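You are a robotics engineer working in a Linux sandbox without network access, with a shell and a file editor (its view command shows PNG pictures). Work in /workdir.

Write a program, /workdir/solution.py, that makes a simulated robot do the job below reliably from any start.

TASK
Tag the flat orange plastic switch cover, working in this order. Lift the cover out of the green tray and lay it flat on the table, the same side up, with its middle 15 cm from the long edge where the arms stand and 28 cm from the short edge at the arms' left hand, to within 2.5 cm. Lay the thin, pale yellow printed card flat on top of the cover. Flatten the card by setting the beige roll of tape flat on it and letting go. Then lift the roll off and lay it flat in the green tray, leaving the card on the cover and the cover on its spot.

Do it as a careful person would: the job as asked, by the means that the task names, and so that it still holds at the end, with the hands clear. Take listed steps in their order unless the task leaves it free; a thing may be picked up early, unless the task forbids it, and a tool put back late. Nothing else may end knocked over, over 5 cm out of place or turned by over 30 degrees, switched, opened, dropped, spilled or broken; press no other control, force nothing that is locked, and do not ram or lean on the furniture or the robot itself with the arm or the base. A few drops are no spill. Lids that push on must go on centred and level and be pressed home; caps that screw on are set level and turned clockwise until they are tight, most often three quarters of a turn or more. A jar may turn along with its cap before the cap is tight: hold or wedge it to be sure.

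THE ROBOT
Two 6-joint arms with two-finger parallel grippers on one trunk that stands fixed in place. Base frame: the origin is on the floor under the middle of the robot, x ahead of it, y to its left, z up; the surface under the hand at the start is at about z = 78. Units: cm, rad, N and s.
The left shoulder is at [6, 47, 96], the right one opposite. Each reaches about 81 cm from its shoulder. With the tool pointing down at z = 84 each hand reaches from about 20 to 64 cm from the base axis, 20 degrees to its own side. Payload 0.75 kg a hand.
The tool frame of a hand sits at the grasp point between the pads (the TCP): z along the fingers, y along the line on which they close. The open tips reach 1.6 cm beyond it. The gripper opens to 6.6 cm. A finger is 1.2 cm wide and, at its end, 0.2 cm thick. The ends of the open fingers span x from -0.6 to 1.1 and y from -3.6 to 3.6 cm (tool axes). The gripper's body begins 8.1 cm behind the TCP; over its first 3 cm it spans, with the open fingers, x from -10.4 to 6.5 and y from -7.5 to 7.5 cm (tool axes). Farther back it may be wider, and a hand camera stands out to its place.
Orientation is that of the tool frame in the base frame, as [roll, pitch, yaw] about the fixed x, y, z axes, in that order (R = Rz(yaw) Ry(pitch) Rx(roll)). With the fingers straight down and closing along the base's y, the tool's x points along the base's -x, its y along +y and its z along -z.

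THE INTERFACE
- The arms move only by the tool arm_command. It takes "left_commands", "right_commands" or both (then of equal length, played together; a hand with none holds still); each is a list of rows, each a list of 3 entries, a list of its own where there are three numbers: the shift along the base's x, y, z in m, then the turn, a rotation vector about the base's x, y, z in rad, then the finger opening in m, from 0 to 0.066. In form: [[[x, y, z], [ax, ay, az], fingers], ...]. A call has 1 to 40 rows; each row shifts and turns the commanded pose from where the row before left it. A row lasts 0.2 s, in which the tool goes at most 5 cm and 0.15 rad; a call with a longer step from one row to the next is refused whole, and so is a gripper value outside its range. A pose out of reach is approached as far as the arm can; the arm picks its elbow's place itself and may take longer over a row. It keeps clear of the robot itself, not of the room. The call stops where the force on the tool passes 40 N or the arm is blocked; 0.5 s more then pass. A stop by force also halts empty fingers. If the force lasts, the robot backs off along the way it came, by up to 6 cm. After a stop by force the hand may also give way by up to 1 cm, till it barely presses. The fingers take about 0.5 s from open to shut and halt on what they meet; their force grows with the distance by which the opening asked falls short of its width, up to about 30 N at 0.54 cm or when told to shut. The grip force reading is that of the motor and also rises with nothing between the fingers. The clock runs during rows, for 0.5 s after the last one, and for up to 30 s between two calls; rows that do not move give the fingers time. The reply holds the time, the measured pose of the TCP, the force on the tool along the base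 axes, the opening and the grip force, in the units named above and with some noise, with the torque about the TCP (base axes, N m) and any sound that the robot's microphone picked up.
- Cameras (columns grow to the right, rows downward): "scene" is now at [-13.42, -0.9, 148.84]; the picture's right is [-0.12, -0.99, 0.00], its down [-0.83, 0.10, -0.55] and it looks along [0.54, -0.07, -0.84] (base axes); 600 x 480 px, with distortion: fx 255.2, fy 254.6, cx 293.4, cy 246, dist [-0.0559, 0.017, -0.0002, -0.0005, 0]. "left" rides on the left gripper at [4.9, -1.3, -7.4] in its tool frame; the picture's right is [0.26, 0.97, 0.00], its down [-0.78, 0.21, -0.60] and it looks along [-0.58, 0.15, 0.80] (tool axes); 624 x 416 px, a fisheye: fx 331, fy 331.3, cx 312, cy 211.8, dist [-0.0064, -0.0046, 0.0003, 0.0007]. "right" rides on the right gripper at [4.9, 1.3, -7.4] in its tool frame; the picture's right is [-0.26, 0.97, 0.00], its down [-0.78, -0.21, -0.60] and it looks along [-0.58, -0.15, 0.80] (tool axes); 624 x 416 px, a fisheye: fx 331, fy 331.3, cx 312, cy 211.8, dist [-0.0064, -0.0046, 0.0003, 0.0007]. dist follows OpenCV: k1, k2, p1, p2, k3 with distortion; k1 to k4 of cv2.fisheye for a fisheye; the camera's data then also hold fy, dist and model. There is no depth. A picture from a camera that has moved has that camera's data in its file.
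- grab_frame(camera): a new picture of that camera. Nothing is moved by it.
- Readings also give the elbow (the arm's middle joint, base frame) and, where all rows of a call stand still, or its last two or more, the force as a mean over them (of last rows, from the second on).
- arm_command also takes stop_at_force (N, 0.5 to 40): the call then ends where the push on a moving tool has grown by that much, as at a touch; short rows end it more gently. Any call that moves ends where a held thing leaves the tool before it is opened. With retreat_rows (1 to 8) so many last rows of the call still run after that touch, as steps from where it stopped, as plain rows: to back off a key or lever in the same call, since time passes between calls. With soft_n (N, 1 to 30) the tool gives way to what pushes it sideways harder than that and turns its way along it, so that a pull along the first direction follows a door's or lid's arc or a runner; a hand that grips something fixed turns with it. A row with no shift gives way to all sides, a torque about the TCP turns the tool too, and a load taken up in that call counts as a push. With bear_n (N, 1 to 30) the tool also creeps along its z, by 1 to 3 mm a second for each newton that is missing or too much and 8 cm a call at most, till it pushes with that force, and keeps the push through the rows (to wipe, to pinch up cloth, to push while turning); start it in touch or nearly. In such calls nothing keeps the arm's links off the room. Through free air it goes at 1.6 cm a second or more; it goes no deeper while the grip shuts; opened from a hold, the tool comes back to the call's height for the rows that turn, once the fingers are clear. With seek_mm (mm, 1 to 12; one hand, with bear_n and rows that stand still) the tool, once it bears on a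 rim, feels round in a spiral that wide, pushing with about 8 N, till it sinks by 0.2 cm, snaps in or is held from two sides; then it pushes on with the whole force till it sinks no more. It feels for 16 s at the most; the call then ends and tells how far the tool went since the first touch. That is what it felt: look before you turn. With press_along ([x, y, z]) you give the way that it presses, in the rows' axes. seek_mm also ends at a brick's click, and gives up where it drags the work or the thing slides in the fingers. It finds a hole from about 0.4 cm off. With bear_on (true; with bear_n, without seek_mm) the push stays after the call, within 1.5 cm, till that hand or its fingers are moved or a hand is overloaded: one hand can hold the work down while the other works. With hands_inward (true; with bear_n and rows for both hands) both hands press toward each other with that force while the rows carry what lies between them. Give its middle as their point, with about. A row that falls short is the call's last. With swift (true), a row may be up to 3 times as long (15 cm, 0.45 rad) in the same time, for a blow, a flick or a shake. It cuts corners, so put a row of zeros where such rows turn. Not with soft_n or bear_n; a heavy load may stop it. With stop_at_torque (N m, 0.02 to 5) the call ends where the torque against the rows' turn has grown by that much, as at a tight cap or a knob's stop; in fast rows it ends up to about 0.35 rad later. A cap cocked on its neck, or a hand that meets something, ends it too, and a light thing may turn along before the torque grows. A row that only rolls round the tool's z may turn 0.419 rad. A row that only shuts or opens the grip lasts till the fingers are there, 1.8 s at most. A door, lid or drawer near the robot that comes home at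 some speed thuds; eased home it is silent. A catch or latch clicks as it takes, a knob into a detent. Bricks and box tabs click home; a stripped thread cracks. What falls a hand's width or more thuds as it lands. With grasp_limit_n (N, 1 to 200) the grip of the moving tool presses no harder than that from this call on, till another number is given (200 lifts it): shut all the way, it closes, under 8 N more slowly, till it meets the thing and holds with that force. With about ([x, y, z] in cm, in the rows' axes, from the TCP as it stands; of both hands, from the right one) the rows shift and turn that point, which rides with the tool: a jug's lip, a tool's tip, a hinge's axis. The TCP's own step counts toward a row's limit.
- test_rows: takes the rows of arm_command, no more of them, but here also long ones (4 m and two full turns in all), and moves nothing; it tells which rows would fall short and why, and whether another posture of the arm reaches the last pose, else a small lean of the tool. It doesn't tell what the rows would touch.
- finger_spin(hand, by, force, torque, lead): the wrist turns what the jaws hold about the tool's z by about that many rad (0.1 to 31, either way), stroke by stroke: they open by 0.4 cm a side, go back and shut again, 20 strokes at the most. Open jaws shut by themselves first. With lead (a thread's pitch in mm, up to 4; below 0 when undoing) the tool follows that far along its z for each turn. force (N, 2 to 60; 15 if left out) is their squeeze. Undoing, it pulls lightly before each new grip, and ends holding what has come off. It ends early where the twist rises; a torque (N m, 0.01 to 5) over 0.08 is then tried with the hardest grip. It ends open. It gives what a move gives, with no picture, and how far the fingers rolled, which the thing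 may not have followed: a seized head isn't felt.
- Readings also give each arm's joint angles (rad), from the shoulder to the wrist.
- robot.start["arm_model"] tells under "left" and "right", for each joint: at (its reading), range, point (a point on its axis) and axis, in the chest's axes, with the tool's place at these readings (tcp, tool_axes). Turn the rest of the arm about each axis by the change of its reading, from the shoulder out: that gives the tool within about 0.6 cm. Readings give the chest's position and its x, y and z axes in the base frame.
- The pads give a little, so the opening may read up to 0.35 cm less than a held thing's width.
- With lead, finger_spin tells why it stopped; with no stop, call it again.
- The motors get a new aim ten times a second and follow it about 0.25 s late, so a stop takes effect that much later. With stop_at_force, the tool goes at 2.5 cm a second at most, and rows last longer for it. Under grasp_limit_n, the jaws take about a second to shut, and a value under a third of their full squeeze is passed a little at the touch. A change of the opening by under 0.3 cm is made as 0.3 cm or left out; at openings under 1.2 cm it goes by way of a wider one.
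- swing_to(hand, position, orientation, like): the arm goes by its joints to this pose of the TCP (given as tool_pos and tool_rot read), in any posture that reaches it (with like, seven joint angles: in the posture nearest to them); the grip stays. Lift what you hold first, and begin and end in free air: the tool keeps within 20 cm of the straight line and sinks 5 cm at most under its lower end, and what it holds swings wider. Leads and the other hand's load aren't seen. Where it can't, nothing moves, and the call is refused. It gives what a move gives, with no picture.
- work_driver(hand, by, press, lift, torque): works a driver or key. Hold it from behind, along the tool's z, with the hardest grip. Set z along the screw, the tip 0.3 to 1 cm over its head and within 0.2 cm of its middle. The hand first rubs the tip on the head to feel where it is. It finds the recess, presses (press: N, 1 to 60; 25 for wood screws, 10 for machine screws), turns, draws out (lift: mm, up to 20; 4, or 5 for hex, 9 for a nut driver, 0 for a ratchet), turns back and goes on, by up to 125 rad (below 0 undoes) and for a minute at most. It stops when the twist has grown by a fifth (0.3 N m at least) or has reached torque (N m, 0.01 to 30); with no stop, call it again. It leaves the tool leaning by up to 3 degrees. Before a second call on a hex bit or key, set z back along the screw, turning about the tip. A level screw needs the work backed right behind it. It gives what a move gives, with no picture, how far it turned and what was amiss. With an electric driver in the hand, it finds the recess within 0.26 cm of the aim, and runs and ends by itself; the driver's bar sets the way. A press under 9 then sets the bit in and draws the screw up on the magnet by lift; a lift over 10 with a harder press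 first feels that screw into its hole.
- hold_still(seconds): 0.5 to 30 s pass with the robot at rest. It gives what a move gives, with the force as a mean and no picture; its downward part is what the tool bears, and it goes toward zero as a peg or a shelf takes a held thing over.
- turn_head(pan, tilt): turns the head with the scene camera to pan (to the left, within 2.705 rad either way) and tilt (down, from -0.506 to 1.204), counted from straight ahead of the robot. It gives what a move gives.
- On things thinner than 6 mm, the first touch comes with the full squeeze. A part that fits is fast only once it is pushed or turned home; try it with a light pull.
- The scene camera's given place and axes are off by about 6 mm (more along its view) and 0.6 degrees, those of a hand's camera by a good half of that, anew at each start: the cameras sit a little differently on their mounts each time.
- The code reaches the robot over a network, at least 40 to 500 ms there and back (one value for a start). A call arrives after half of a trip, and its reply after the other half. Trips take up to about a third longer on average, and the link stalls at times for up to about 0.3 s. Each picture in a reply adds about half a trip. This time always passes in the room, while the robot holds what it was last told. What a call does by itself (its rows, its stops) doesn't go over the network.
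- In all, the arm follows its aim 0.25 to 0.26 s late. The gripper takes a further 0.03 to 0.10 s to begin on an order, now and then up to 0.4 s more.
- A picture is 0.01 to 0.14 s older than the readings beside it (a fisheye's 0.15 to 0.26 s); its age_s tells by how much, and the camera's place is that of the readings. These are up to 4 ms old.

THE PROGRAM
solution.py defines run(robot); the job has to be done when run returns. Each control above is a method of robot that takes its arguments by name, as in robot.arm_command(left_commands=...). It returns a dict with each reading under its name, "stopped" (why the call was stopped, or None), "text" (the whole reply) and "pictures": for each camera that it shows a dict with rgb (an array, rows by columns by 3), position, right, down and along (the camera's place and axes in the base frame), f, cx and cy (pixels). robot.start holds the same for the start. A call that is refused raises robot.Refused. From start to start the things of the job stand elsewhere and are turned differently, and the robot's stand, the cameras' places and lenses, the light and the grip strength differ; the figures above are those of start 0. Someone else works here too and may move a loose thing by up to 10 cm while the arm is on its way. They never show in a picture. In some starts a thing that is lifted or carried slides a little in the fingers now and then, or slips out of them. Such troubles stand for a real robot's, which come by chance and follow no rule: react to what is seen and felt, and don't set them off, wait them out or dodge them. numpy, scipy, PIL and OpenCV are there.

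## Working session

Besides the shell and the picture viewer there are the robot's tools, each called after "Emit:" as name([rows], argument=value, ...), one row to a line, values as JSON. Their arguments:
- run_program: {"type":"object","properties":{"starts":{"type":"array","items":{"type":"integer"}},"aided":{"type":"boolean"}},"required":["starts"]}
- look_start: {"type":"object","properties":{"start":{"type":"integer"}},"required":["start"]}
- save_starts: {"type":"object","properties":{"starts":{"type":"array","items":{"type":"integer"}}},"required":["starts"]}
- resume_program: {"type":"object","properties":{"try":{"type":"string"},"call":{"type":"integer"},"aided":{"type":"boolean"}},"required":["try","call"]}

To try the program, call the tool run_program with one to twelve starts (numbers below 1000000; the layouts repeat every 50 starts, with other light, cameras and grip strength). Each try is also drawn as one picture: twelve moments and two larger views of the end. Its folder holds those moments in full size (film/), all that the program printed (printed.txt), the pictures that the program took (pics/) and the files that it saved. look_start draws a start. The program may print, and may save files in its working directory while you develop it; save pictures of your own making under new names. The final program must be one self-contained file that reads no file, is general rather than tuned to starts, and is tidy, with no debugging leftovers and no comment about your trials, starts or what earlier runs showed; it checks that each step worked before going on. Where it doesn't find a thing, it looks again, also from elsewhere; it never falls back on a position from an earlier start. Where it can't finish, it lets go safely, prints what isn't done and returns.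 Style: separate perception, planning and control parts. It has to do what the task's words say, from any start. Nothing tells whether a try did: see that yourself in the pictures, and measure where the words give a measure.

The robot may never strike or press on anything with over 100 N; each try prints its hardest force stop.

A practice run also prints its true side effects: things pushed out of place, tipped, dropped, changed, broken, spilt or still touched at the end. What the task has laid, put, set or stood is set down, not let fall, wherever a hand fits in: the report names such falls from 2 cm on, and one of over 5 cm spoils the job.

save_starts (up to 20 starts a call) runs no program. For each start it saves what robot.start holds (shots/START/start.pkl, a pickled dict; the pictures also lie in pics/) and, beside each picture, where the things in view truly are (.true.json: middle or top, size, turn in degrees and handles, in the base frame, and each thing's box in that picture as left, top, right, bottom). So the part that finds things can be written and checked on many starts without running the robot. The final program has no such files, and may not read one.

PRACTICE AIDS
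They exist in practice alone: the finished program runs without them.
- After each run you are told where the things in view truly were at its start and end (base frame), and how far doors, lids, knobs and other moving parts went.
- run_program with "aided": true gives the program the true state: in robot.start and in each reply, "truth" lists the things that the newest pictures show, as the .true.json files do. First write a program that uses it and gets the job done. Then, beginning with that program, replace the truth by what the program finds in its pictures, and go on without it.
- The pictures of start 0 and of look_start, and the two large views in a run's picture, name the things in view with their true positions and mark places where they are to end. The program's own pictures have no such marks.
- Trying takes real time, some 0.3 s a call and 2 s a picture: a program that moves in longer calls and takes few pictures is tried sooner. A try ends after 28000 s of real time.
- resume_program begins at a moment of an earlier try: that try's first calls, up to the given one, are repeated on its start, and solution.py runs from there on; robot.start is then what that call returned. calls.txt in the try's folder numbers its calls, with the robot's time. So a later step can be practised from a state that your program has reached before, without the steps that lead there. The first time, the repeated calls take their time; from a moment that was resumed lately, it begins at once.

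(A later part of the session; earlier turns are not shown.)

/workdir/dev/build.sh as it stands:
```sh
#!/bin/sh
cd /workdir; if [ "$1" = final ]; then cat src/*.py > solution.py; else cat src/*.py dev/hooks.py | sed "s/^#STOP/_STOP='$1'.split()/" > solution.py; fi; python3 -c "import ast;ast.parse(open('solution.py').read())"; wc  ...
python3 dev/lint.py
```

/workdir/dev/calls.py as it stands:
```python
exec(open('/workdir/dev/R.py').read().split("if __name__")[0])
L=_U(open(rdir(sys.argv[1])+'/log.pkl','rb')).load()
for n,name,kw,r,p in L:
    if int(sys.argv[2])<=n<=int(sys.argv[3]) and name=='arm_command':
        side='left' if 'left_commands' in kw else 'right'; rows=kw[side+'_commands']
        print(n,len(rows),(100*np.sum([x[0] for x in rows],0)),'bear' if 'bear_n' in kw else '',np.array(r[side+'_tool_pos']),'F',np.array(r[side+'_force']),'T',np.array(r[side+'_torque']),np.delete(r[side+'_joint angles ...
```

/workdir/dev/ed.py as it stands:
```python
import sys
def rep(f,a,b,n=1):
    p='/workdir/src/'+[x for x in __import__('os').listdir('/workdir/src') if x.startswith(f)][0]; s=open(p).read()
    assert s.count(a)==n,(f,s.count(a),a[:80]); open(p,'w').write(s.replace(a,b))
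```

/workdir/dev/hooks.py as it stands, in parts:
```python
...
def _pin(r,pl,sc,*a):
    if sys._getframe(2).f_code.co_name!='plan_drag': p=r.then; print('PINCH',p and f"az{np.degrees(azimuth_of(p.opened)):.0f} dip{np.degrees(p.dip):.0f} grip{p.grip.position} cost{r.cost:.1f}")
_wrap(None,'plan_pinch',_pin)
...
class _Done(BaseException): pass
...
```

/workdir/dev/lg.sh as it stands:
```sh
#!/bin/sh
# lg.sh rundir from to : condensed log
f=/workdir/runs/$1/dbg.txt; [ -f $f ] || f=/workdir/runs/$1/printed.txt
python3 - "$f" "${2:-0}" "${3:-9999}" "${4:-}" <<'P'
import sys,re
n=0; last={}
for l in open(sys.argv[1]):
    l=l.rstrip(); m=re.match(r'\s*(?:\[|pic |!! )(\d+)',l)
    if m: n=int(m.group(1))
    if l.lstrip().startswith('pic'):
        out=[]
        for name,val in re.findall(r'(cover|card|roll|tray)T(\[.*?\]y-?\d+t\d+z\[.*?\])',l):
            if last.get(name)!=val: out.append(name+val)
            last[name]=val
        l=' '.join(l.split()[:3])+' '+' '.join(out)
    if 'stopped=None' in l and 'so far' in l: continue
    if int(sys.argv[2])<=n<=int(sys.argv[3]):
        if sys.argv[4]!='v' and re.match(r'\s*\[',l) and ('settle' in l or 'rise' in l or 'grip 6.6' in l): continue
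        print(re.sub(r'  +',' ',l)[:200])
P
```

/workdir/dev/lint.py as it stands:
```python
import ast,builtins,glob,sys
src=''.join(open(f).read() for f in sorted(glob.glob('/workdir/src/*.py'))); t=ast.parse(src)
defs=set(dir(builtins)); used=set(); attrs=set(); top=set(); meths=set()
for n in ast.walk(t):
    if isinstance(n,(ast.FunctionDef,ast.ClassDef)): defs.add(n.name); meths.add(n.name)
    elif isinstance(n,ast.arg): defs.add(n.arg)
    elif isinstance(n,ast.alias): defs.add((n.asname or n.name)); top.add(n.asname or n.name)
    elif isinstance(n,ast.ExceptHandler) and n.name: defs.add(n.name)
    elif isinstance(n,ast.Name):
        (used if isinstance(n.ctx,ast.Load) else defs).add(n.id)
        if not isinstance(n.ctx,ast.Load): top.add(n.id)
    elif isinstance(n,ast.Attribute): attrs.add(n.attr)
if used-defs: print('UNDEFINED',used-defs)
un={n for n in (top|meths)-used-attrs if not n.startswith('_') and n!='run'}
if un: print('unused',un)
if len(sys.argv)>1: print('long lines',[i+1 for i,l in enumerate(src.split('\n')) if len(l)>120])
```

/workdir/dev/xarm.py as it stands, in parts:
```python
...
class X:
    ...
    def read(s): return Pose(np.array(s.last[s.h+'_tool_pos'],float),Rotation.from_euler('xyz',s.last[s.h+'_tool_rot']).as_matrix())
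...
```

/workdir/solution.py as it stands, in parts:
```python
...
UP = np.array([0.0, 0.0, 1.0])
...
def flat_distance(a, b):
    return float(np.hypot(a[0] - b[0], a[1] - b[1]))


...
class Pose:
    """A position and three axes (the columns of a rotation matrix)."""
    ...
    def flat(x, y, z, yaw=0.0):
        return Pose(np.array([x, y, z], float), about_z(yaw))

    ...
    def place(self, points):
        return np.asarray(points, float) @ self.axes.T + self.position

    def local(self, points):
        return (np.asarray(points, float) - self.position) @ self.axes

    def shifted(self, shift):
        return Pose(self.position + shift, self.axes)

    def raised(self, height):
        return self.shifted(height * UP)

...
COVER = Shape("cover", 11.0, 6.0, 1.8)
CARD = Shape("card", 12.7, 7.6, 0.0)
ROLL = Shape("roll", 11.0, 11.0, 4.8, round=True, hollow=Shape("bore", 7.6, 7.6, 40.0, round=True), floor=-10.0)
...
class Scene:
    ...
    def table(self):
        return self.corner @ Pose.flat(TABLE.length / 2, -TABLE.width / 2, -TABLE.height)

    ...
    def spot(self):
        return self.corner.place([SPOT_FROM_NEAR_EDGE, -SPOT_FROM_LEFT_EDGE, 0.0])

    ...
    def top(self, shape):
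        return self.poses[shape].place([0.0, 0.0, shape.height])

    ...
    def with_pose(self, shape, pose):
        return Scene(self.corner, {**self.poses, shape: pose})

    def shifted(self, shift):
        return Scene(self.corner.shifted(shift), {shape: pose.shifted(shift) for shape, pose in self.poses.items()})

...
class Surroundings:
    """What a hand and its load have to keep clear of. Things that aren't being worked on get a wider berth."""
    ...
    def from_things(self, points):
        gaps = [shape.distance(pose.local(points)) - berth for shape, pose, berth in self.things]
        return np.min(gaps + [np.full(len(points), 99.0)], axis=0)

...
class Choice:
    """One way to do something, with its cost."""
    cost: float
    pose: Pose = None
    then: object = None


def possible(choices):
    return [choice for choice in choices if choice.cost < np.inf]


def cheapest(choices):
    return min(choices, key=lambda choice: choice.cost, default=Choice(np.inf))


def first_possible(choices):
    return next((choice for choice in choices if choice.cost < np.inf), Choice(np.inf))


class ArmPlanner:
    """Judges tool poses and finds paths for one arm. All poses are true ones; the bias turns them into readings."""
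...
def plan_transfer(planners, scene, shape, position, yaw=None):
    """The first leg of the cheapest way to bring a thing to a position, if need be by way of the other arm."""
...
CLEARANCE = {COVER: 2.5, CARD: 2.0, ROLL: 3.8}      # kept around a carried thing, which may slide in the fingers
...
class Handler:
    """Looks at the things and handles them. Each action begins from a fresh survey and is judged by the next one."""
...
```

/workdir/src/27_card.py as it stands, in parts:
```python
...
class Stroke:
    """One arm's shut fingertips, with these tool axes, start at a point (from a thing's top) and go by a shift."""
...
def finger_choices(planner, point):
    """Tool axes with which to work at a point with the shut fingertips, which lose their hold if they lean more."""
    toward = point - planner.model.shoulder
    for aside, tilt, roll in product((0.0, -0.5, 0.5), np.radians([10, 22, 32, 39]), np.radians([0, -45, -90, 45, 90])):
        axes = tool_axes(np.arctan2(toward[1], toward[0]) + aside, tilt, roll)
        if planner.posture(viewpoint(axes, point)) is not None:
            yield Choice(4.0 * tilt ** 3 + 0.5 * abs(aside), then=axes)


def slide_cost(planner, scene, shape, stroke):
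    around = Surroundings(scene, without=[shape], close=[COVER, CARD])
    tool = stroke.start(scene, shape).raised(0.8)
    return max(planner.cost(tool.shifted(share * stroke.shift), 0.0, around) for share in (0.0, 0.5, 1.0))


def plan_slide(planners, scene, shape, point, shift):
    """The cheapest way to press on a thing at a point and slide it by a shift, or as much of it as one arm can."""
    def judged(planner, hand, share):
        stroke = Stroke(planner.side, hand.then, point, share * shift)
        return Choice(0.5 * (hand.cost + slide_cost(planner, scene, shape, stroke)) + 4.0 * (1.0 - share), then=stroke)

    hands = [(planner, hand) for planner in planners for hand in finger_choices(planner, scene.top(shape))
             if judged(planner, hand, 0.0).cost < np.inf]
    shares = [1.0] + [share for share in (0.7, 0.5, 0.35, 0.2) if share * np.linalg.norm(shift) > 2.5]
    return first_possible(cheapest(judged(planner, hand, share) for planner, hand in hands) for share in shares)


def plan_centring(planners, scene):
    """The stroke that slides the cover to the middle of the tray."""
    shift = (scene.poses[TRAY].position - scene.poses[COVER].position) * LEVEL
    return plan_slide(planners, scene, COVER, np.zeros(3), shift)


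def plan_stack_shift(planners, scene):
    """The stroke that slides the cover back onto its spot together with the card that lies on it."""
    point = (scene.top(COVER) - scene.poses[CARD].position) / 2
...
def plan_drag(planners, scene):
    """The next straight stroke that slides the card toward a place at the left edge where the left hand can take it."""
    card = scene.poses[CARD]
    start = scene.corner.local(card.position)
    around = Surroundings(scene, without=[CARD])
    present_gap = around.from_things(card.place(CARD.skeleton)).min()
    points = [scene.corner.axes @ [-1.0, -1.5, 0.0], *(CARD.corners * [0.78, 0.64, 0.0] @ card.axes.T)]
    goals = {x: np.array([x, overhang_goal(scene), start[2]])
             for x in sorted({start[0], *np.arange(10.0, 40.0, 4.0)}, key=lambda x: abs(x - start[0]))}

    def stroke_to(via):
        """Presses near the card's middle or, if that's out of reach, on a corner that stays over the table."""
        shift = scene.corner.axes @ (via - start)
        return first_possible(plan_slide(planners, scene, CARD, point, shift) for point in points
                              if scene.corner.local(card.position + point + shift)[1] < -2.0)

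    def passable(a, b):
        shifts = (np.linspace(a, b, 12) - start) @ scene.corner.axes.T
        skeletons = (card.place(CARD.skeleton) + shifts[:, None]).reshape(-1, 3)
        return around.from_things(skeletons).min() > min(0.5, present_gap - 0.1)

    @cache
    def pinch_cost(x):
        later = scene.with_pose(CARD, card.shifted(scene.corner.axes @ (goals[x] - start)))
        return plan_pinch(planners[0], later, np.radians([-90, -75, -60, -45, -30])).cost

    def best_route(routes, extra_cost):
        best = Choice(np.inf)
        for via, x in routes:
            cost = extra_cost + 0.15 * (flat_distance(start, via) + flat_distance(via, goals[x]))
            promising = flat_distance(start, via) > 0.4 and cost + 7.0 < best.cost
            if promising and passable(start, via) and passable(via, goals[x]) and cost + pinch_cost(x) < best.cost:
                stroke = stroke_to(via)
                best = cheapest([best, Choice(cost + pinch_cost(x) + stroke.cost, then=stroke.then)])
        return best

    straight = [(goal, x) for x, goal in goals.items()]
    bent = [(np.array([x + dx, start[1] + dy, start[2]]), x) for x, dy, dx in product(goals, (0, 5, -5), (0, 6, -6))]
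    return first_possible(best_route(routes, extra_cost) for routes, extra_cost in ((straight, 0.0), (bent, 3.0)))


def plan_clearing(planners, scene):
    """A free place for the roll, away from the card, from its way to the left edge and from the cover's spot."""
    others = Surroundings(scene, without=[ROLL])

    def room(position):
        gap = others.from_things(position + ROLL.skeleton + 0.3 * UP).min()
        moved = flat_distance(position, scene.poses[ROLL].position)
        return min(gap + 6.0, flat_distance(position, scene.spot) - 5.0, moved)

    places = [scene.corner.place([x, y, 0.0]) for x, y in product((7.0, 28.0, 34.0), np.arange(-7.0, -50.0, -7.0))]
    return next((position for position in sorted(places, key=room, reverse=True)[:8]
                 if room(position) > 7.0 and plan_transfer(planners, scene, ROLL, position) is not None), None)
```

```bash
cd /workdir && dev/lg.sh 034_start102 5 30 | cut -c1-200 | grep -v "^PINCH\|^pic [0-9]* \(left\|scene\|right\) *$" | head -24;  dev/lg.sh 034_start102 166 186 v | cut -c1-200 | grep -v "^PINCH\|^pic [0-9]* \(left\|scene\|right\) *$" | head -24; python3 dev/calls.py 034_start102 168 184
```

```text
SURVEY corner [29.46 25.7 78. ]y-0 tray[ 17.92 -54.67 0. ]y-1 cover[ 15.86 -28.75 0. ]y1 card[ 14.6 -27.96 1.8 ]y2 roll[ 9.13 -11.22 0. ]y-4
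STEP flatten_card
LEG roll left tilt20lo [38.57 14.46 78. ]y11 -> [44.63 -2.69 79.8 ]y-15
 [10 t145] l at[32.77 13.65 90.56] w6.59 swing_to err[-0.14 0.28 -0.78][1.6 0.9 0. ] q [ 1.04 0.28 1.77 -0.38 1.04 1.42]
 locate roll exp [38.57 14.46 78. ]y11 -> [38.14 12.78 78. ]y11 lean[2.1 0.5 0. ] rise0.16 vis0.78 m1.00 odd0.6
 inspect roll rel None vis0.40 m1.00 odd0.0
 [13 t148] l at[34.9 16.91 88.24] w4.41 pick err[-0.22 -0.02 0.12][0. 0.2 0.3]
 locate roll exp [38.14 12.78 78. ]y11 -> [37.95 12.97 78. ]y11 lean[ 2. 0.7 -0. ] rise0.11 vis0.60 m0.97 odd0.4
 [18 t154] l at[37.24 17.71 80.89] w4.41 pick err[-0.25 0.09 -0.07][ 0.3 0.2 -0. ]
 [19 t156] l at[37.35 17.66 80.92] w2.11 grip 0.0 31.0
 [20 t157] l at[37.36 17.65 84.89] w2.11 carry err[ 0.01 -0.01 -0.33][0.2 0.3 0.5]
pic 21 left roll[38.5, 13.9, 84.4]y-120t0z[81.9, 86.8]
 inspect roll rel None nofit
 [22 t164] l at[42.39 7.21 86.46] w1.74 carry err[ 0.15 0.02 -0.26][-0.2 0.6 0.3]
pic 23 left card[45.3, -11.1, 78.0]y-166t0z[78.0, 78.0] roll[42.8, 3.4, 84.4]y-124t4z[81.6, 87.1]
 inspect roll rel [ 0.61 0.27 -1.55][-0.9 -4.3 -0. ] vis0.44 m0.83 odd1.4
 [24 t168] l at[42.5 7.12 87.98] w1.72 carry err[ 0.11 -0.09 -0.37][ 0.4 -0. 0. ]
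pic 25 left roll[42.9, 3.4, 85.9]y-124t3z[83.1, 88.6]
 inspect roll rel [ 0.03 -0.02 0.01][-0.9 -1.5 0. ] vis0.46 m0.65 odd0.2
 [26 t173] l at[45.36 -0.35 88.69] w1.72 carry err[ 0.15 -0.24 0.28][-1.1 0.1 -0.1]
pic 27 left roll[44.7, -4.0, 86.6]y-135t2z[83.9, 89.2]
 inspect roll rel [-0. 0.03 0. ][ 0.1 -0. 0. ] vis0.46 m0.69 odd0.0
 inspect roll rel [-0.42 -0.47 -0. ][-0. 0. -0.] vis0.58 m1.00 odd0.0
 inspect card rel [-0.66 -7.58 -0. ][ 0. 0. 12.8] vis0.61 m1.00 odd0.0
 inspect card rel [ 0.01 -0.03 0. ][ 0. -0. -0.1] vis0.73 m0.97 odd0.0
DRAG 15.4 (array([-1.97, 28.21, 0. ]), np.float64(39.0))
 [167 t459] l at[51.52 2.15 82.22] w6.59 grip 6.6 0.1
 [168 t462] l at[51.21 -0.62 84.53] w6.59 swing_to err[ 0.03 0.06 -0.13][ 1.4 -0.3 0.7] q [ 0.83 0.81 1.17 -0.1 0.49 0.91]
 locate card exp [57.85 -4.86 78. ]y8 -> [57.68 -5.04 78. ]y8 lean[1.2 2.5 2.5] rise-0.37 vis1.00 m1.00 odd1.0
 inspect card rel None vis0.43 m0.96 odd0.0
 [171 t466] l at[56.1 -6. 83.07] w0.00 slide err[-0.26 -0.22 -0.87][ 0.3 0.8 -0. ]
 [172 t467] l at[56.18 -5.62 80.21] w0.00 slide err[-0.18 0.16 -0.73][ 0.3 0.4 -0.1]
 !! 173 arm_command stopped=stopped in row 10 (left hand): the force on the tool passed its limit at 40 N (the readings are from after the stop); the commanded pose is now the measured one [('stopped 
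 [174 t471] l at[56.52 -6.05 79.78] w0.00 touch_down F [3.58, -3.94, 2.96]
pic 175 left card[58.4, -5.0, 78.0]y-172t0z[78.0, 78.0]
 overlap 0.86
 !! 181 arm_command stopped=stopped in row 3 (left hand): the force on the tool passed its limit at 49 N (the readings are from after the stop); the commanded pose is now the measured one [('stopped i
 [181 t492] l at[54.77 21.93 78.94] w0.00 rub [-1.97 28.21 0. ]
pic 182 left card[57.2, 7.9, 78.0]y-173t0z[78.0, 78.0]
 overlap 0.03
 overlap 0.54
 [183 t494] l at[55.13 21.75 85.55] w0.00 rise err[ 0.36 -0.18 0.61][-0.4 -0.8 -0. ]
SURVEY corner [29.63 25.82 78. ]y-0 tray[ 17.98 -54.7 0. ]y-0 cover[ 15.24 -27.96 0. ]y87 card[ 27.38 -17.03 0. ]y7 roll[ 8.05 -5.68 0. ]y4
STEP move_card
DRAG 10.2 (array([ 0.1 , 15.73, 0. ]), np.float64(22.0))
DRAG 10.2 (array([ 0.1 , 15.73, 0. ]), np.float64(22.0))
168 8 [-0.38 -2.72  2.06]  [51.21 -0.62 84.53] F [-14.6  16.9   1.6] T [-0.38 -0.22 -0.01] [ 0.83  0.81  1.17 -0.1   0.49  0.91] 
171 10 [ 4.99 -5.09 -0.8 ]  [56.1  -6.   83.44] F [-24.4  24.4   2.1] T [-0.26 -0.38  0.  ] [0.81 1.18 0.5  0.01 0.75 0.76] 
172 3 [ 0.17  0.37 -2.66]  [56.18 -5.62 80.58] F [ 7.1 -7.2  3.3] T [0.31 0.4  0.03] [0.81 1.2  0.56 0.01 0.67 0.75] 
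173 10 [0. 0. 0.] bear [56.35 -5.91 80.14] F [ 11.3 -14.8  -1. ] T [0.14 0.2  0.01] [0.81 1.21 0.56 0.   0.62 0.76] stopped in row 10 (l
174 5 [0. 0. 0.] bear [56.52 -6.05 80.15] F [ 3.7 -4.9  6. ] T [ 0.28  0.37 -0.02] [0.81 1.22 0.56 0.   0.61 0.76] 
176 40 [-1.25 17.82  0.  ] bear [55.91 10.61 79.59] F [ 5.6 -7.5  7.6] T [ 0.   -0.27  0.39] [ 0.57  0.77  1.52  1.29  0.18 -0.7 ] 
177 18 [-0.53  7.57  0.  ] bear [54.91 16.32 79.22] F [  7.3 -21.6   8. ] T [-0.07 -0.04  0.68] [ 0.46  0.7   1.71  1.79  0.29 -1.3 ] 
178 13 [-0.29  4.67  0.  ] bear [54.46 21.2  79.21] F [  7.9 -19.4   9.2] T [-0.16  0.06  0.3 ] [ 0.36  0.65  1.81  1.77  0.36 -1.36] 
179 3 [0.07 0.77 0.  ] bear [54.47 21.85 79.21] F [  5.3 -20.9   9.5] T [-0.01  0.02  0.51] [ 0.35  0.65  1.82  1.76  0.38 -1.36] 
180 2 [0.06 0.25 0.  ] bear [54.49 22.04 79.21] F [  1.3 -19.9   8.7] T [-0.05 -0.01  0.52] [ 0.34  0.64  1.83  1.74  0.38 -1.36] 
181 3 [-0.09 -2.98  0.  ]  [54.77 21.93 79.31] F [ 3.8 -0.2  2.8] T [0.3  0.04 0.15] [ 0.35  0.64  1.81  1.73  0.35 -1.31] stopped in row 3 (le
183 6 [ 0.78 -0.43  8.45]  [55.13 21.75 85.92] F [ 1.7 -1.  -7.9] T [ 0.2  -0.18  0.38] [ 0.35  0.5   1.8   1.34  0.36 -0.9 ] 
184 13 [-16.    27.01  27.44]  [ 40.22  48.22 114.94] F [ 3.3  0.8 -7.4] T [-0.06 -0.47 -0.03] [-0.05 -0.33  1.68  0.02  1.32 -0.02] 
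```

```bash
cd /workdir && python3 - <<'E'
exec(open('dev/ed.py').read())
s=open('src/27_card.py').read()
a=s.index('def slide_cost('); b=s.index('def plan_centring(')
s=s[:a]+'''def slide_cost(planner, scene, shape, stroke):
    """The cost of the most awkward pose along a stroke that presses on a thing."""
    around = Surroundings(scene, without=[shape], close=[COVER, CARD])
    tool = stroke.start(scene, shape).raised(0.8)
    shares = np.linspace(0.0, 1.0, 1 + int(np.ceil(np.linalg.norm(stroke.shift) / 4.0)))
    return max(planner.cost(tool.shifted(share * stroke.shift), 0.0, around) for share in shares)


def plan_slide(planners, scene, shape, point, shift):
    """The cheapest way to press on a thing at a point and slide it by a shift, or by a part of it at first."""
    def judged(planner, hand, share):
        stroke = Stroke(planner.side, hand.then, point, share * shift)
        return Choice(0.5 * (hand.cost + slide_cost(planner, scene, shape, stroke)), then=stroke)

    starts = [Choice(judged(planner, hand, 0.0).cost, then=(planner, hand))
              for planner in planners for hand in finger_choices(planner, scene.top(shape))]
    shares = [1.0] + [share for share in (0.7, 0.5, 0.35, 0.2) if share * np.linalg.norm(shift) > 3.5]
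    best = Choice(np.inf)
    for share, start in product(shares, sorted(starts, key=lambda choice: choice.cost)):
        unfinished = 0.0 if share == 1.0 else 3.0 - 2.0 * share
        if start.cost + unfinished < best.cost:
            best = cheapest([best, judged(*start.then, share).plus(unfinished)])
    return best


'''+s[b:]
open('src/27_card.py','w').write(s)
rep('25','''    then: object = None

''','''    then: object = None

    def plus(self, cost):
        return Choice(self.cost + cost, self.pose, self.then)

''')
rep('25','''def first_possible(choices):
    return next((choice for choice in choices if choice.cost < np.inf), Choice(np.inf))


''','')
rep('27','''            yield Choice(4.0 * tilt ** 3 + 0.5 * abs(aside), then=axes)''','''            yield Choice(4.0 * tilt ** 3 + 3.0 * (tilt > 0.6) + 0.5 * abs(aside), then=axes)''')
rep('27','''    present_gap = around.from_things(card.place(CARD.skeleton)).min()
    points = [scene.corner.axes @ [-1.0, -1.5, 0.0], *(CARD.corners * [0.78, 0.64, 0.0] @ card.axes.T)]
''','''    skeleton = card.place(CARD.skeleton) + COVER.height / 2 * UP
    gap = min(0.5, around.from_things(skeleton).min() - 0.1)
    points = [scene.corner.axes @ [-1.0, -1.5, 0.0], *(CARD.corners * [0.78, 0.64, 0.0] @ card.axes.T)]
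''')
rep('27','''        """Presses near the card's middle or, if that's out of reach, on a corner that stays over the table."""
        shift = scene.corner.axes @ (via - start)
        return first_possible(plan_slide(planners, scene, CARD, point, shift) for point in points
                              if scene.corner.local(card.position + point + shift)[1] < -2.0)
''','''        """Presses near the card's middle or, if that's hard to reach, on a corner that stays over the table."""
        shift = scene.corner.axes @ (via - start)
        return cheapest(plan_slide(planners, scene, CARD, point, shift).plus(0.0 if point is points[0] else 2.0)
                        for point in points if scene.corner.local(card.position + point + shift)[1] < -2.0)
''')
rep('27','''        shifts = (np.linspace(a, b, 12) - start) @ scene.corner.axes.T
        skeletons = (card.place(CARD.skeleton) + shifts[:, None]).reshape(-1, 3)
        return around.from_things(skeletons).min() > min(0.5, present_gap - 0.1)
''','''        shifts = (np.linspace(a, b, 2 + int(flat_distance(a, b))) - start) @ scene.corner.axes.T
        return around.from_things((skeleton + shifts[:, None]).reshape(-1, 3)).min() > gap
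''')
rep('27','''    def best_route(routes, extra_cost):
        best = Choice(np.inf)
        for via, x in routes:
            cost = extra_cost + 0.15 * (''','''    def best_route(routes):
        best = Choice(np.inf)
        for via, x in routes:
            cost = 0.15 * (''')
rep('27','''                stroke = stroke_to(via)
                best = cheapest([best, Choice(cost + pinch_cost(x) + stroke.cost, then=stroke.then)])
''','''                best = cheapest([best, stroke_to(via).plus(cost + pinch_cost(x))])
''')
rep('27','''    straight = [(goal, x) for x, goal in goals.items()]
    bent = [(np.array([x + dx, start[1] + dy, start[2]]), x) for x, dy, dx in product(goals, (0, 5, -5), (0, 6, -6))]
    return first_possible(best_route(routes, extra_cost) for routes, extra_cost in ((straight, 0.0), (bent, 3.0)))
''','''    straight = best_route((goal, x) for x, goal in goals.items())
    bent = ((np.array([x + dx, start[1] + dy, start[2]]), x) for x, dy, dx in product(goals, (0, 5, -5), (0, 6, -6)))
    return straight if straight.cost < np.inf else best_route(bent).plus(3.0)
''')
rep('27','''    """A free place for the roll, away from the card, from its way to the left edge and from the cover's spot."""''',
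'''    """A free place for the roll, away from the cover's spot and, if possible, off the card's way to the left edge."""''')
rep('27','''    places = [scene.corner.place([x, y, 0.0]) for x, y in product((7.0, 28.0, 34.0), np.arange(-7.0, -50.0, -7.0))]
    return next((position for position in sorted(places, key=room, reverse=True)[:8]
                 if room(position) > 7.0 and plan_transfer(planners, scene, ROLL, position) is not None), None)
''','''    def frees_card(position):
        return plan_drag(planners, scene.with_pose(ROLL, Pose.flat(*position))).cost < np.inf

    places = [scene.corner.place([x, y, 0.0]) for x, y in product((7.0, 28.0, 34.0), np.arange(-7.0, -50.0, -7.0))]
    places = [position for position in sorted(places, key=room, reverse=True)[:8]
              if room(position) > 7.0 and plan_transfer(planners, scene, ROLL, position) is not None]
    return next(filter(frees_card, places), places[0] if places else None)
''')
s=open('dev/hooks.py').read()
s=s.replace("if sys._getframe(2).f_code.co_name!='plan_drag': p=r.then","if sys._getframe(2).f_code.co_name!='pinch_cost': p=r.then")
open('dev/hooks.py','w').write(s)
E
dev/build.sh; cat >> solution.py <<'E'
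CLEARANCE[ROLL]=9.0
_put=Handler.put
def _p2(h,*a):
    try: _put(h,*a)
    finally: raise _Done()
Handler.put=_p2
E
```

```text
2176 solution.py
```

Emit:
resume_program(try="033_start102", call=74, aided=true)

```text
start 102: the program ran to its end; ended at 186 s after 34 calls; force stops 0; side effects: none; picture: runs/035_start102/film.png
truly, at the start (base frame, cm): blank switch cover middle [47.9, -30.0, 79.7], turned 0.0 degrees; moulder table top [50.0, -25.0, 78.0], turned 0.0 degrees; head route card middle [53.1, 17.6, 78.0], turned 103.0 degrees; tape roll middle [38.7, 13.7, 80.4], turned -118.0 degrees; moulder good tray top [47.9, -30.0, 78.8], turned 0.0 degrees; moulder good tray middle [47.9, -30.0, 81.0], turned 0.0 degrees; measuring jug middle [50.9, -55.0, 85.2], turned 90.0 degrees
truly, at the end (base frame, cm): blank switch cover middle [45.2, -2.9, 78.9], turned 1.0 degrees; moulder table top [50.0, -25.0, 78.0], turned 0.0 degrees; head route card middle [44.4, -3.1, 79.8], turned -178.0 degrees; tape roll middle [44.7, -3.4, 82.2], turned -146.0 degrees; moulder good tray top [47.9, -30.0, 78.8], turned 0.0 degrees; moulder good tray middle [47.9, -30.0, 81.0], turned 0.0 degrees; measuring jug middle [50.9, -55.0, 85.2], turned 90.0 degrees
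```

```bash
cd /workdir && ls && ls dev src 2>/dev/null && wc -l src/* && cat dev/build.sh
```

```text
dev
pics
runs
shots
solution.py
src
start0
dev:
L.py
R.py
base0.py
base1.py
build.sh
calls.py
chk.py
e1.py
e2.py
e3.py
e4.py
e5.py
e6.py
ed.py
fr.py
hooks.py
kin0.py
lay.sh
lg.sh
lib0.py
lint.py
mont.py
mp.py
rel.py
sc.py
sim.py
summ.py
sv.py
sv2.py
t1.py
t10.py
t11.py
t12.py
t13.py
t14.py
t15.py
t16.py
t17.py
t18.py
t19.py
t2.py
t20.py
t21.py
t22.py
t23.py
t24.py
t3.py
t4.py
t5.py
t6.py
t7.py
t8.py
t9.py
xarm.py
zoom.py

src:
00_head.py
10_view.py
20_kin.py
25_plan.py
27_card.py
30_arm.py
40_job.py
   230 src/00_head.py
   519 src/10_view.py
    74 src/20_kin.py
   237 src/25_plan.py
   333 src/27_card.py
   204 src/30_arm.py
   476 src/40_job.py
  2073 total
#!/bin/sh
cd /workdir; if [ "$1" = final ]; then cat src/*.py > solution.py; else cat src/*.py dev/hooks.py | sed "s/^#STOP/_STOP='$1'.split()/" > solution.py; fi; python3 -c "import ast;ast.parse(open('solution.py').read())"; wc -l solution.py
python3 dev/lint.py
```

```bash
cd /workdir && cat src/00_head* src/30_arm*
```

```text
"""Tag the switch cover: cover onto its spot, card onto the cover, flatten it with the roll, roll into the tray.

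The file has four parts: geometry and the sizes of things, perception, planning, control.
Lengths are in cm and angles in rad, in the robot's base frame, unless a name says otherwise.
"""
from contextlib import suppress
from dataclasses import dataclass
from functools import cache
from itertools import product

import cv2
import numpy as np
from scipy.ndimage import gaussian_filter1d, maximum_filter1d
from scipy.optimize import least_squares
from scipy.spatial.transform import Rotation

# ======================================================================================================
# Geometry and the sizes of things
# ======================================================================================================

UP = np.array([0.0, 0.0, 1.0])
LEVEL = np.array([1.0, 1.0, 0.0])   # times a vector: its level part
TABLE_Z = 78.0
SPOT_FROM_NEAR_EDGE = 15.0
SPOT_FROM_LEFT_EDGE = 28.0
EDGE_ROUNDING = 0.2             # the table's edge lies this far beyond where its top's colour ends
LEANING_TILT = 0.16             # a thing that looks more tilted than this leans on something
FULL_OPENING = 6.6
FINGER_X = (-0.07, 0.97)        # a fingertip's span along the tool's x
TIP = 1.6                       # how far the fingertips reach beyond the TCP


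def turn(vector):
    return Rotation.from_rotvec(vector).as_matrix()


def turn_vector(axes):
    return Rotation.from_matrix(axes).as_rotvec()


def about_z(angle):
    c, s = np.cos(angle), np.sin(angle)
    return np.array([[c, -s, 0.0], [s, c, 0.0], [0.0, 0.0, 1.0]])


def about_y(angle):
    c, s = np.cos(angle), np.sin(angle)
    return np.array([[c, 0.0, s], [0.0, 1.0, 0.0], [-s, 0.0, c]])


def heading(angle):
    return np.array([np.cos(angle), np.sin(angle), 0.0])


def wrap(angle, period=2 * np.pi):
    return (angle + period / 2) % period - period / 2


def unit(vectors):
    return vectors / (np.linalg.norm(vectors, axis=-1, keepdims=True) + 1e-12)


def flat_distance(a, b):
    return float(np.hypot(a[0] - b[0], a[1] - b[1]))


def corner_distance(a, b):
    """Signed distance from a corner, given the signed distances from its two faces."""
    return np.hypot(np.maximum(a, 0.0), np.maximum(b, 0.0)) + np.minimum(np.maximum(a, b), 0.0)


def box_points(*spans):
    """A grid of points that fills a box, given its span along each axis."""
    lines = [np.linspace(low, high, 1 + int(np.ceil((high - low) / 2.6))) for low, high in spans]
    return np.array(list(product(*lines)))


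@dataclass
class Pose:
    """A position and three axes (the columns of a rotation matrix)."""
    position: np.ndarray
    axes: np.ndarray

    @staticmethod
    def flat(x, y, z, yaw=0.0):
        return Pose(np.array([x, y, z], float), about_z(yaw))

    def __matmul__(self, other):
        return Pose(self.place(other.position), self.axes @ other.axes)

    def inverse(self):
        return Pose(-self.axes.T @ self.position, self.axes.T)

    def place(self, points):
        return np.asarray(points, float) @ self.axes.T + self.position

    def local(self, points):
        return (np.asarray(points, float) - self.position) @ self.axes

    def shifted(self, shift):
        return Pose(self.position + shift, self.axes)

    def raised(self, height):
        return self.shifted(height * UP)

    def toward(self, other, share):
        swing = turn_vector(other.axes @ self.axes.T)
        return Pose(self.position + share * (other.position - self.position), turn(share * swing) @ self.axes)

    @property
    def yaw(self):
        return float(np.arctan2(self.axes[1, 0] - self.axes[0, 1], self.axes[0, 0] + self.axes[1, 1]))

    @property
    def tilt(self):
        return float(np.arccos(np.clip(self.axes[2, 2], -1.0, 1.0)))

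    def levelled(self):
        return Pose.flat(*self.position, self.yaw)

    def levelling(self):
        """The smallest rotation that makes this pose's z axis vertical."""
        return turn(unit(np.cross(self.axes[:, 2], UP)) * self.tilt)


@dataclass(frozen=True)
class Shape:
    """A box or an upright cylinder, perhaps hollow above a floor; its frame sits in the middle of its underside."""
    name: str
    length: float
    width: float
    height: float
    round: bool = False
    hollow: object = None
    floor: float = 0.0

    def rim(self, z):
        if self.round:
            angles = np.linspace(0.0, 2 * np.pi, 40, endpoint=False)
            flat = np.c_[np.cos(angles), np.sin(angles)] * self.width / 2
        else:
            flat = np.array([[1, 1], [-1, 1], [-1, -1], [1, -1]]) * [self.length / 2, self.width / 2]
        return np.c_[flat, np.full(len(flat), z)]

    @property
    def corners(self):
        return np.vstack([self.rim(0.0), self.rim(self.height)]) if self.height else self.rim(0.0)

    @property
    def skeleton(self):
        """Points spread over the whole shape."""
        if self.round:
            return self.corners
        return box_points((-self.length / 2, self.length / 2), (-self.width / 2, self.width / 2), (0.0, self.height))

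    def side_distance(self, points):
        """Signed distance of points (in the shape's frame) from its footprint, seen from above."""
        flat = np.asarray(points, float)[..., :2]
        if self.round:
            return np.linalg.norm(flat, axis=-1) - self.width / 2
        return corner_distance(*np.moveaxis(np.abs(flat) - [self.length / 2, self.width / 2], -1, 0))

    def distance(self, points):
        """Signed distance of points (in the shape's frame) from its surface."""
        points = np.asarray(points, float)
        solid = corner_distance(self.side_distance(points), np.abs(points[..., 2] - self.height / 2) - self.height / 2)
        return np.maximum(solid, -self.hollow.distance(points - self.floor * UP)) if self.hollow else solid


COVER = Shape("cover", 11.0, 6.0, 1.8)
CARD = Shape("card", 12.7, 7.6, 0.0)
ROLL = Shape("roll", 11.0, 11.0, 4.8, round=True, hollow=Shape("bore", 7.6, 7.6, 40.0, round=True), floor=-10.0)
TRAY = Shape("tray", 26.0, 20.0, 6.0, hollow=Shape("well", 22.0, 16.0, 40.0), floor=0.8)
TABLE = Shape("table", 60.0, 100.0, 4.0)
CLUTTER = Shape("other things", 60.0, 40.0, 17.0)


@dataclass
class Scene:
    """The things' poses and the table's near left corner, whose x runs along the left edge and y off the table."""
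    corner: Pose
    poses: dict

    @property
    def table(self):
        return self.corner @ Pose.flat(TABLE.length / 2, -TABLE.width / 2, -TABLE.height)

    @property
    def spot(self):
        return self.corner.place([SPOT_FROM_NEAR_EDGE, -SPOT_FROM_LEFT_EDGE, 0.0])

    @property
    def clutter(self):
        """The part of the table beyond the tray, which is left to whatever else stands there."""
        tray_end = self.corner.local(self.poses[TRAY].place(TRAY.corners))[:, 1].min()
        return self.corner @ Pose.flat(TABLE.length / 2, tray_end - 4.0 - CLUTTER.width / 2, 0.0)

    def top(self, shape):
        return self.poses[shape].place([0.0, 0.0, shape.height])

    def lies_on(self, shape):
        """What a thing lies flat on; None if it leans."""
        pose = self.poses[shape]
        return None if pose.tilt > LEANING_TILT else self.support(shape, pose.position)[0]

    def overlaps(self, upper, lower):
        """Whether, seen from above, one thing reaches over another."""
        return lower.side_distance(self.poses[lower].local(self.poses[upper].place(upper.skeleton))).min() < -0.3

    def apart(self, one, other):
        return flat_distance(self.poses[one].position, self.poses[other].position)

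    def with_pose(self, shape, pose):
        return Scene(self.corner, {**self.poses, shape: pose})

    def shifted(self, shift):
        return Scene(self.corner.shifted(shift), {shape: pose.shifted(shift) for shape, pose in self.poses.items()})

    def support(self, shape, position):
        """What a thing with its middle at this position would lie on, and at which height."""
        def beside(other):
            return other.side_distance(self.poses[other].local(position)) if other in self.poses else np.inf

        if shape is not TRAY and beside(TRAY) < 0.0:
            return TRAY, TABLE_Z + TRAY.floor
        if shape in (CARD, ROLL) and beside(COVER) < shape.width / 2 - 2.0:
            return COVER, self.poses[COVER].position[2] + COVER.height
        return TABLE, TABLE_Z



# ======================================================================================================
# Control
# ======================================================================================================

BACKLASH = np.array([0.001, 0.019, 0.007, 0.002, 0.004, 0.002])     # by how much each joint trails its command
PARKED = np.array([-0.05, -0.35, 1.75, 0.0, 1.3, 0.0])
STRETCHED = {wrist: np.array([-0.05, -0.15, 1.75, 0.0, 0.4 * wrist, 0.0]) for wrist in (WRIST_DOWN, WRIST_UP)}
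SOFT_GRIP, FULL_GRIP = 2.0, 200.0                                   # limits of the grip's force, in N
PRESS = {"bear_n": 2.5, "press_along": [0.0, 0.0, -1.0]}


class Setback(Exception):
    """A step didn't go as planned."""


class Blocked(Setback):
    """No way to do a step was found."""


class SupportGone(Setback):
    """What a thing was to be set down on has gone."""


class Arm:
    """Moves one arm in closed loop and takes pictures with its camera."""

    def __init__(self, robot, side):
        self.robot, self.side = robot, side
        self.planner = ArmPlanner(robot.start, side)
        self.model = self.planner.model
        self.reply = robot.start
        self.opening = FULL_OPENING
        self.slack = np.zeros(6)        # on which side of its play each joint rests, from -1 to 1
        self.mount = camera_offset(View(robot.start["pictures"][side]), self.reading, self.width)

    @property
    def reading(self):
        return Pose(np.array(self.reply[f"{self.side}_tool_pos"], float),
                    Rotation.from_euler("xyz", self.reply[f"{self.side}_tool_rot"]).as_matrix())

    @property
    def pose(self):
        return self.planner.bias.true(self.reading)

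    @property
    def joints(self):
        return np.delete(np.array(self.reply[f"{self.side}_joint angles"], float), 2)

    @property
    def wrist(self):
        return WRIST_DOWN if self.joints[4] > 0 else WRIST_UP

    @property
    def width(self):
        return float(self.reply[f"{self.side}_gripper_width"])

    def apparent(self, pose):
        return self.planner.bias.apparent(self.reading, pose)

    def view(self, load=None):
        """A picture from the hand, with the fingers and a load (points in the tool frame) marked as hidden."""
        picture = self.robot.grab_frame(camera=self.side)["pictures"][self.side]
        if self.mount is None and self.width > FULL_OPENING - 0.2:
            self.mount = camera_offset(View(picture), self.reading, self.width)
        view = View(picture, 0.0 if self.mount is None else self.reading.axes @ self.mount)
        hide_fingers(view, self.reading, self.width)
        if load is not None:
            view.hide(silhouette(view, self.reading.place(load)), margin=7)
        return view

    def send(self, rows, **options):
        """Plays rows of shift (cm), turn and opening (cm). Tells whether they ran to their end."""
        rows = [[(np.asarray(shift, float) / 100).tolist(), np.asarray(swing, float).tolist(),
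                 float(np.clip(opening / 100, 0.0, 0.066))] for shift, swing, opening in rows]
        for first in range(0, len(rows), 40):
            self.reply = self.robot.arm_command(**{f"{self.side}_commands": rows[first:first + 40]}, **options)
            if self.reply["stopped"]:
                return False
        return True

    def rest(self, rows=1):
        return [(np.zeros(3), np.zeros(3), self.opening)] * rows

    def grip(self, opening, force=FULL_GRIP):
        self.opening = opening
        self.send(self.rest(3), grasp_limit_n=force)

    def follow(self, path, speed=2.0, openings=None, **options):
        """Goes through joint angles at a speed (cm a row), aiming ahead of each joint by its backlash."""
        path = np.vstack([self.joints, path])
        openings = np.full(len(path), self.opening) if openings is None else np.r_[openings[0], openings]
        slacks = [self.slack]
        for step in np.diff(path, axis=0):
            slacks.append(np.clip(slacks[-1] + step / 0.004, -1.0, 1.0))
        aims = path + BACKLASH * slacks
        poses = [self.model.forward(aim) for aim in aims]
        efforts = [max(np.linalg.norm(b.position - a.position) / speed,
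                       np.linalg.norm(turn_vector(b.axes @ a.axes.T)) / 0.12, abs(change) / 0.8, 1e-6)
                   for a, b, change in zip(poses, poses[1:], np.diff(openings))]
        run = np.r_[0.0, np.cumsum(efforts)]
        stations = np.linspace(0.0, run[-1], 1 + int(np.ceil(run[-1])))
        table = np.column_stack([np.interp(stations, run, column) for column in np.c_[aims, openings].T])
        poses = [self.model.forward(row[:6]) for row in table]
        self.opening = float(openings[-1])
        finished = self.send([(b.position - a.position, turn_vector(b.axes @ a.axes.T), opening)
                              for a, b, opening in zip(poses, poses[1:], table[1:, 6])] + self.rest(), **options)
        measured = np.clip((aims[-1] - self.joints) / BACKLASH, -1.0, 1.0)
        self.slack = np.where(np.abs(self.joints - path[0]) > 0.05, slacks[-1], measured)
        if not finished:
            raise Setback(f"the {self.side} arm was stopped: {self.reply['stopped']}")

    def glide(self, *poses, speed=2.0, openings=None):
        """Goes in straight lines through tool poses, with the given opening reached at each."""
        openings = [self.opening] * len(poses) if openings is None else openings
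        path, widths = [], []
        for a, b, before, after in zip((self.pose, *poses), poses, (self.opening, *openings), openings):
            length = max(np.linalg.norm(b.position - a.position), 15.0 * np.linalg.norm(turn_vector(b.axes @ a.axes.T)))
            for share in np.linspace(0.0, 1.0, 2 + int(length / 0.4))[1:]:
                path.append(self.planner.posture(a.toward(b, share), self.wrist))
                widths.append(before + share * (after - before))
        if any(joints is None for joints in path):
            raise Setback(f"a place is out of the {self.side} arm's reach")
        self.follow(path, speed, widths)

    def settle(self, goal, tolerance=0.3, across=0.3, speed=2.0):
        """Goes to a pose and corrects until it's within a tolerance, and within another along the closing line."""
        stalls = 0
        for _ in range(6):
            before = self.pose.position
            self.glide(goal, speed=speed)
            error = goal.position - self.pose.position
            if np.linalg.norm(error) < tolerance and abs(error @ goal.axes[:, 1]) < across:
                break
            stalls += np.linalg.norm(self.pose.position - before) < 0.1 and np.linalg.norm(error) > 0.5
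            if stalls == 2:
                self.glide(self.pose.shifted(-2.0 * unit(error)), speed=1.0)
                raise Setback(f"the {self.side} hand is held up by something")

    def rise(self, height):
        """Goes up, drawing the hand in toward the shoulder where the arm would otherwise be too short."""
        inward = unit((self.model.shoulder - self.pose.position) * LEVEL)
        goals = [self.pose.raised(height).shifted(share * height * inward) for share in (0.0, 0.2, 0.5, 1.0)]
        self.glide(next((goal for goal in goals if self.planner.posture(goal, self.wrist) is not None), goals[0]))

    def swing(self, joints, around):
        self.follow(self.planner.swing(self.joints, joints, self.opening, around)[1:], speed=4.0)

    def park(self, around):
        parked = PARKED if self.wrist == WRIST_DOWN else STRETCHED[WRIST_UP]
        if np.abs(self.joints - parked).max() > 0.2:
            self.swing(parked, around)

    def bend_wrist(self, wrist, around):
        """Takes the wrist through its straight posture, high up where there's room."""
        for _ in range(3):
            if wrist == self.wrist:
                return
            self.swing(STRETCHED[-wrist], around)
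            goal = self.model.forward(STRETCHED[wrist])
            try:
                self.reply = self.robot.swing_to(hand=self.side, position=goal.position.tolist(),
                                                 orientation=Rotation.from_matrix(goal.axes).as_euler("xyz").tolist(),
                                                 like=np.insert(STRETCHED[wrist], 2, 0.0).tolist())
            except self.robot.Refused:
                self.follow([STRETCHED[wrist]])
        if wrist != self.wrist:
            raise Setback(f"the {self.side} wrist can't be bent the other way")

    def swing_to(self, pose, around, wrist=WRIST_DOWN):
        """Goes by the joints to a pose."""
        if np.linalg.norm(turn_vector(pose.axes @ self.pose.axes.T)) > 0.5:
            self.planner.bias = NO_BIAS
        joints = self.planner.posture(pose, wrist)
        if joints is None:
            raise Setback(f"a place is out of the {self.side} arm's reach")
        self.bend_wrist(wrist, around)
        self.swing(joints, around)

    def touch_down(self):
        """Sinks until the hand bears lightly on something."""
        for rows in (10, 5, 5, 5, 5):
            before = self.pose.position[2]
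            self.send(self.rest(rows), **PRESS)
            self.slack[1] = 1.0
            if before - self.pose.position[2] < 0.15:
                return

    def rub(self, shift):
        """Moves the fingertips by a level shift while they bear on what's under them, and ends without side strain."""
        start, asked = self.pose.position, np.zeros(3)
        for share in (0.9, 0.8, 0.8, 0.8, 0.8):
            missing = (start + shift - self.pose.position) * LEVEL
            if np.linalg.norm(missing) < 0.25:
                break
            count = 1 + int(np.linalg.norm(missing) / 0.5)
            if not self.send([(share * missing / count, np.zeros(3), self.opening)] * count + self.rest(), **PRESS):
                raise Setback(f"the {self.side} arm was stopped: {self.reply['stopped']}")
            asked += share * missing
        strain = (start + asked - self.pose.position) * LEVEL
        count = 1 + int(np.linalg.norm(strain))
        self.send([(-strain / count, np.zeros(3), self.opening)] * count)
```

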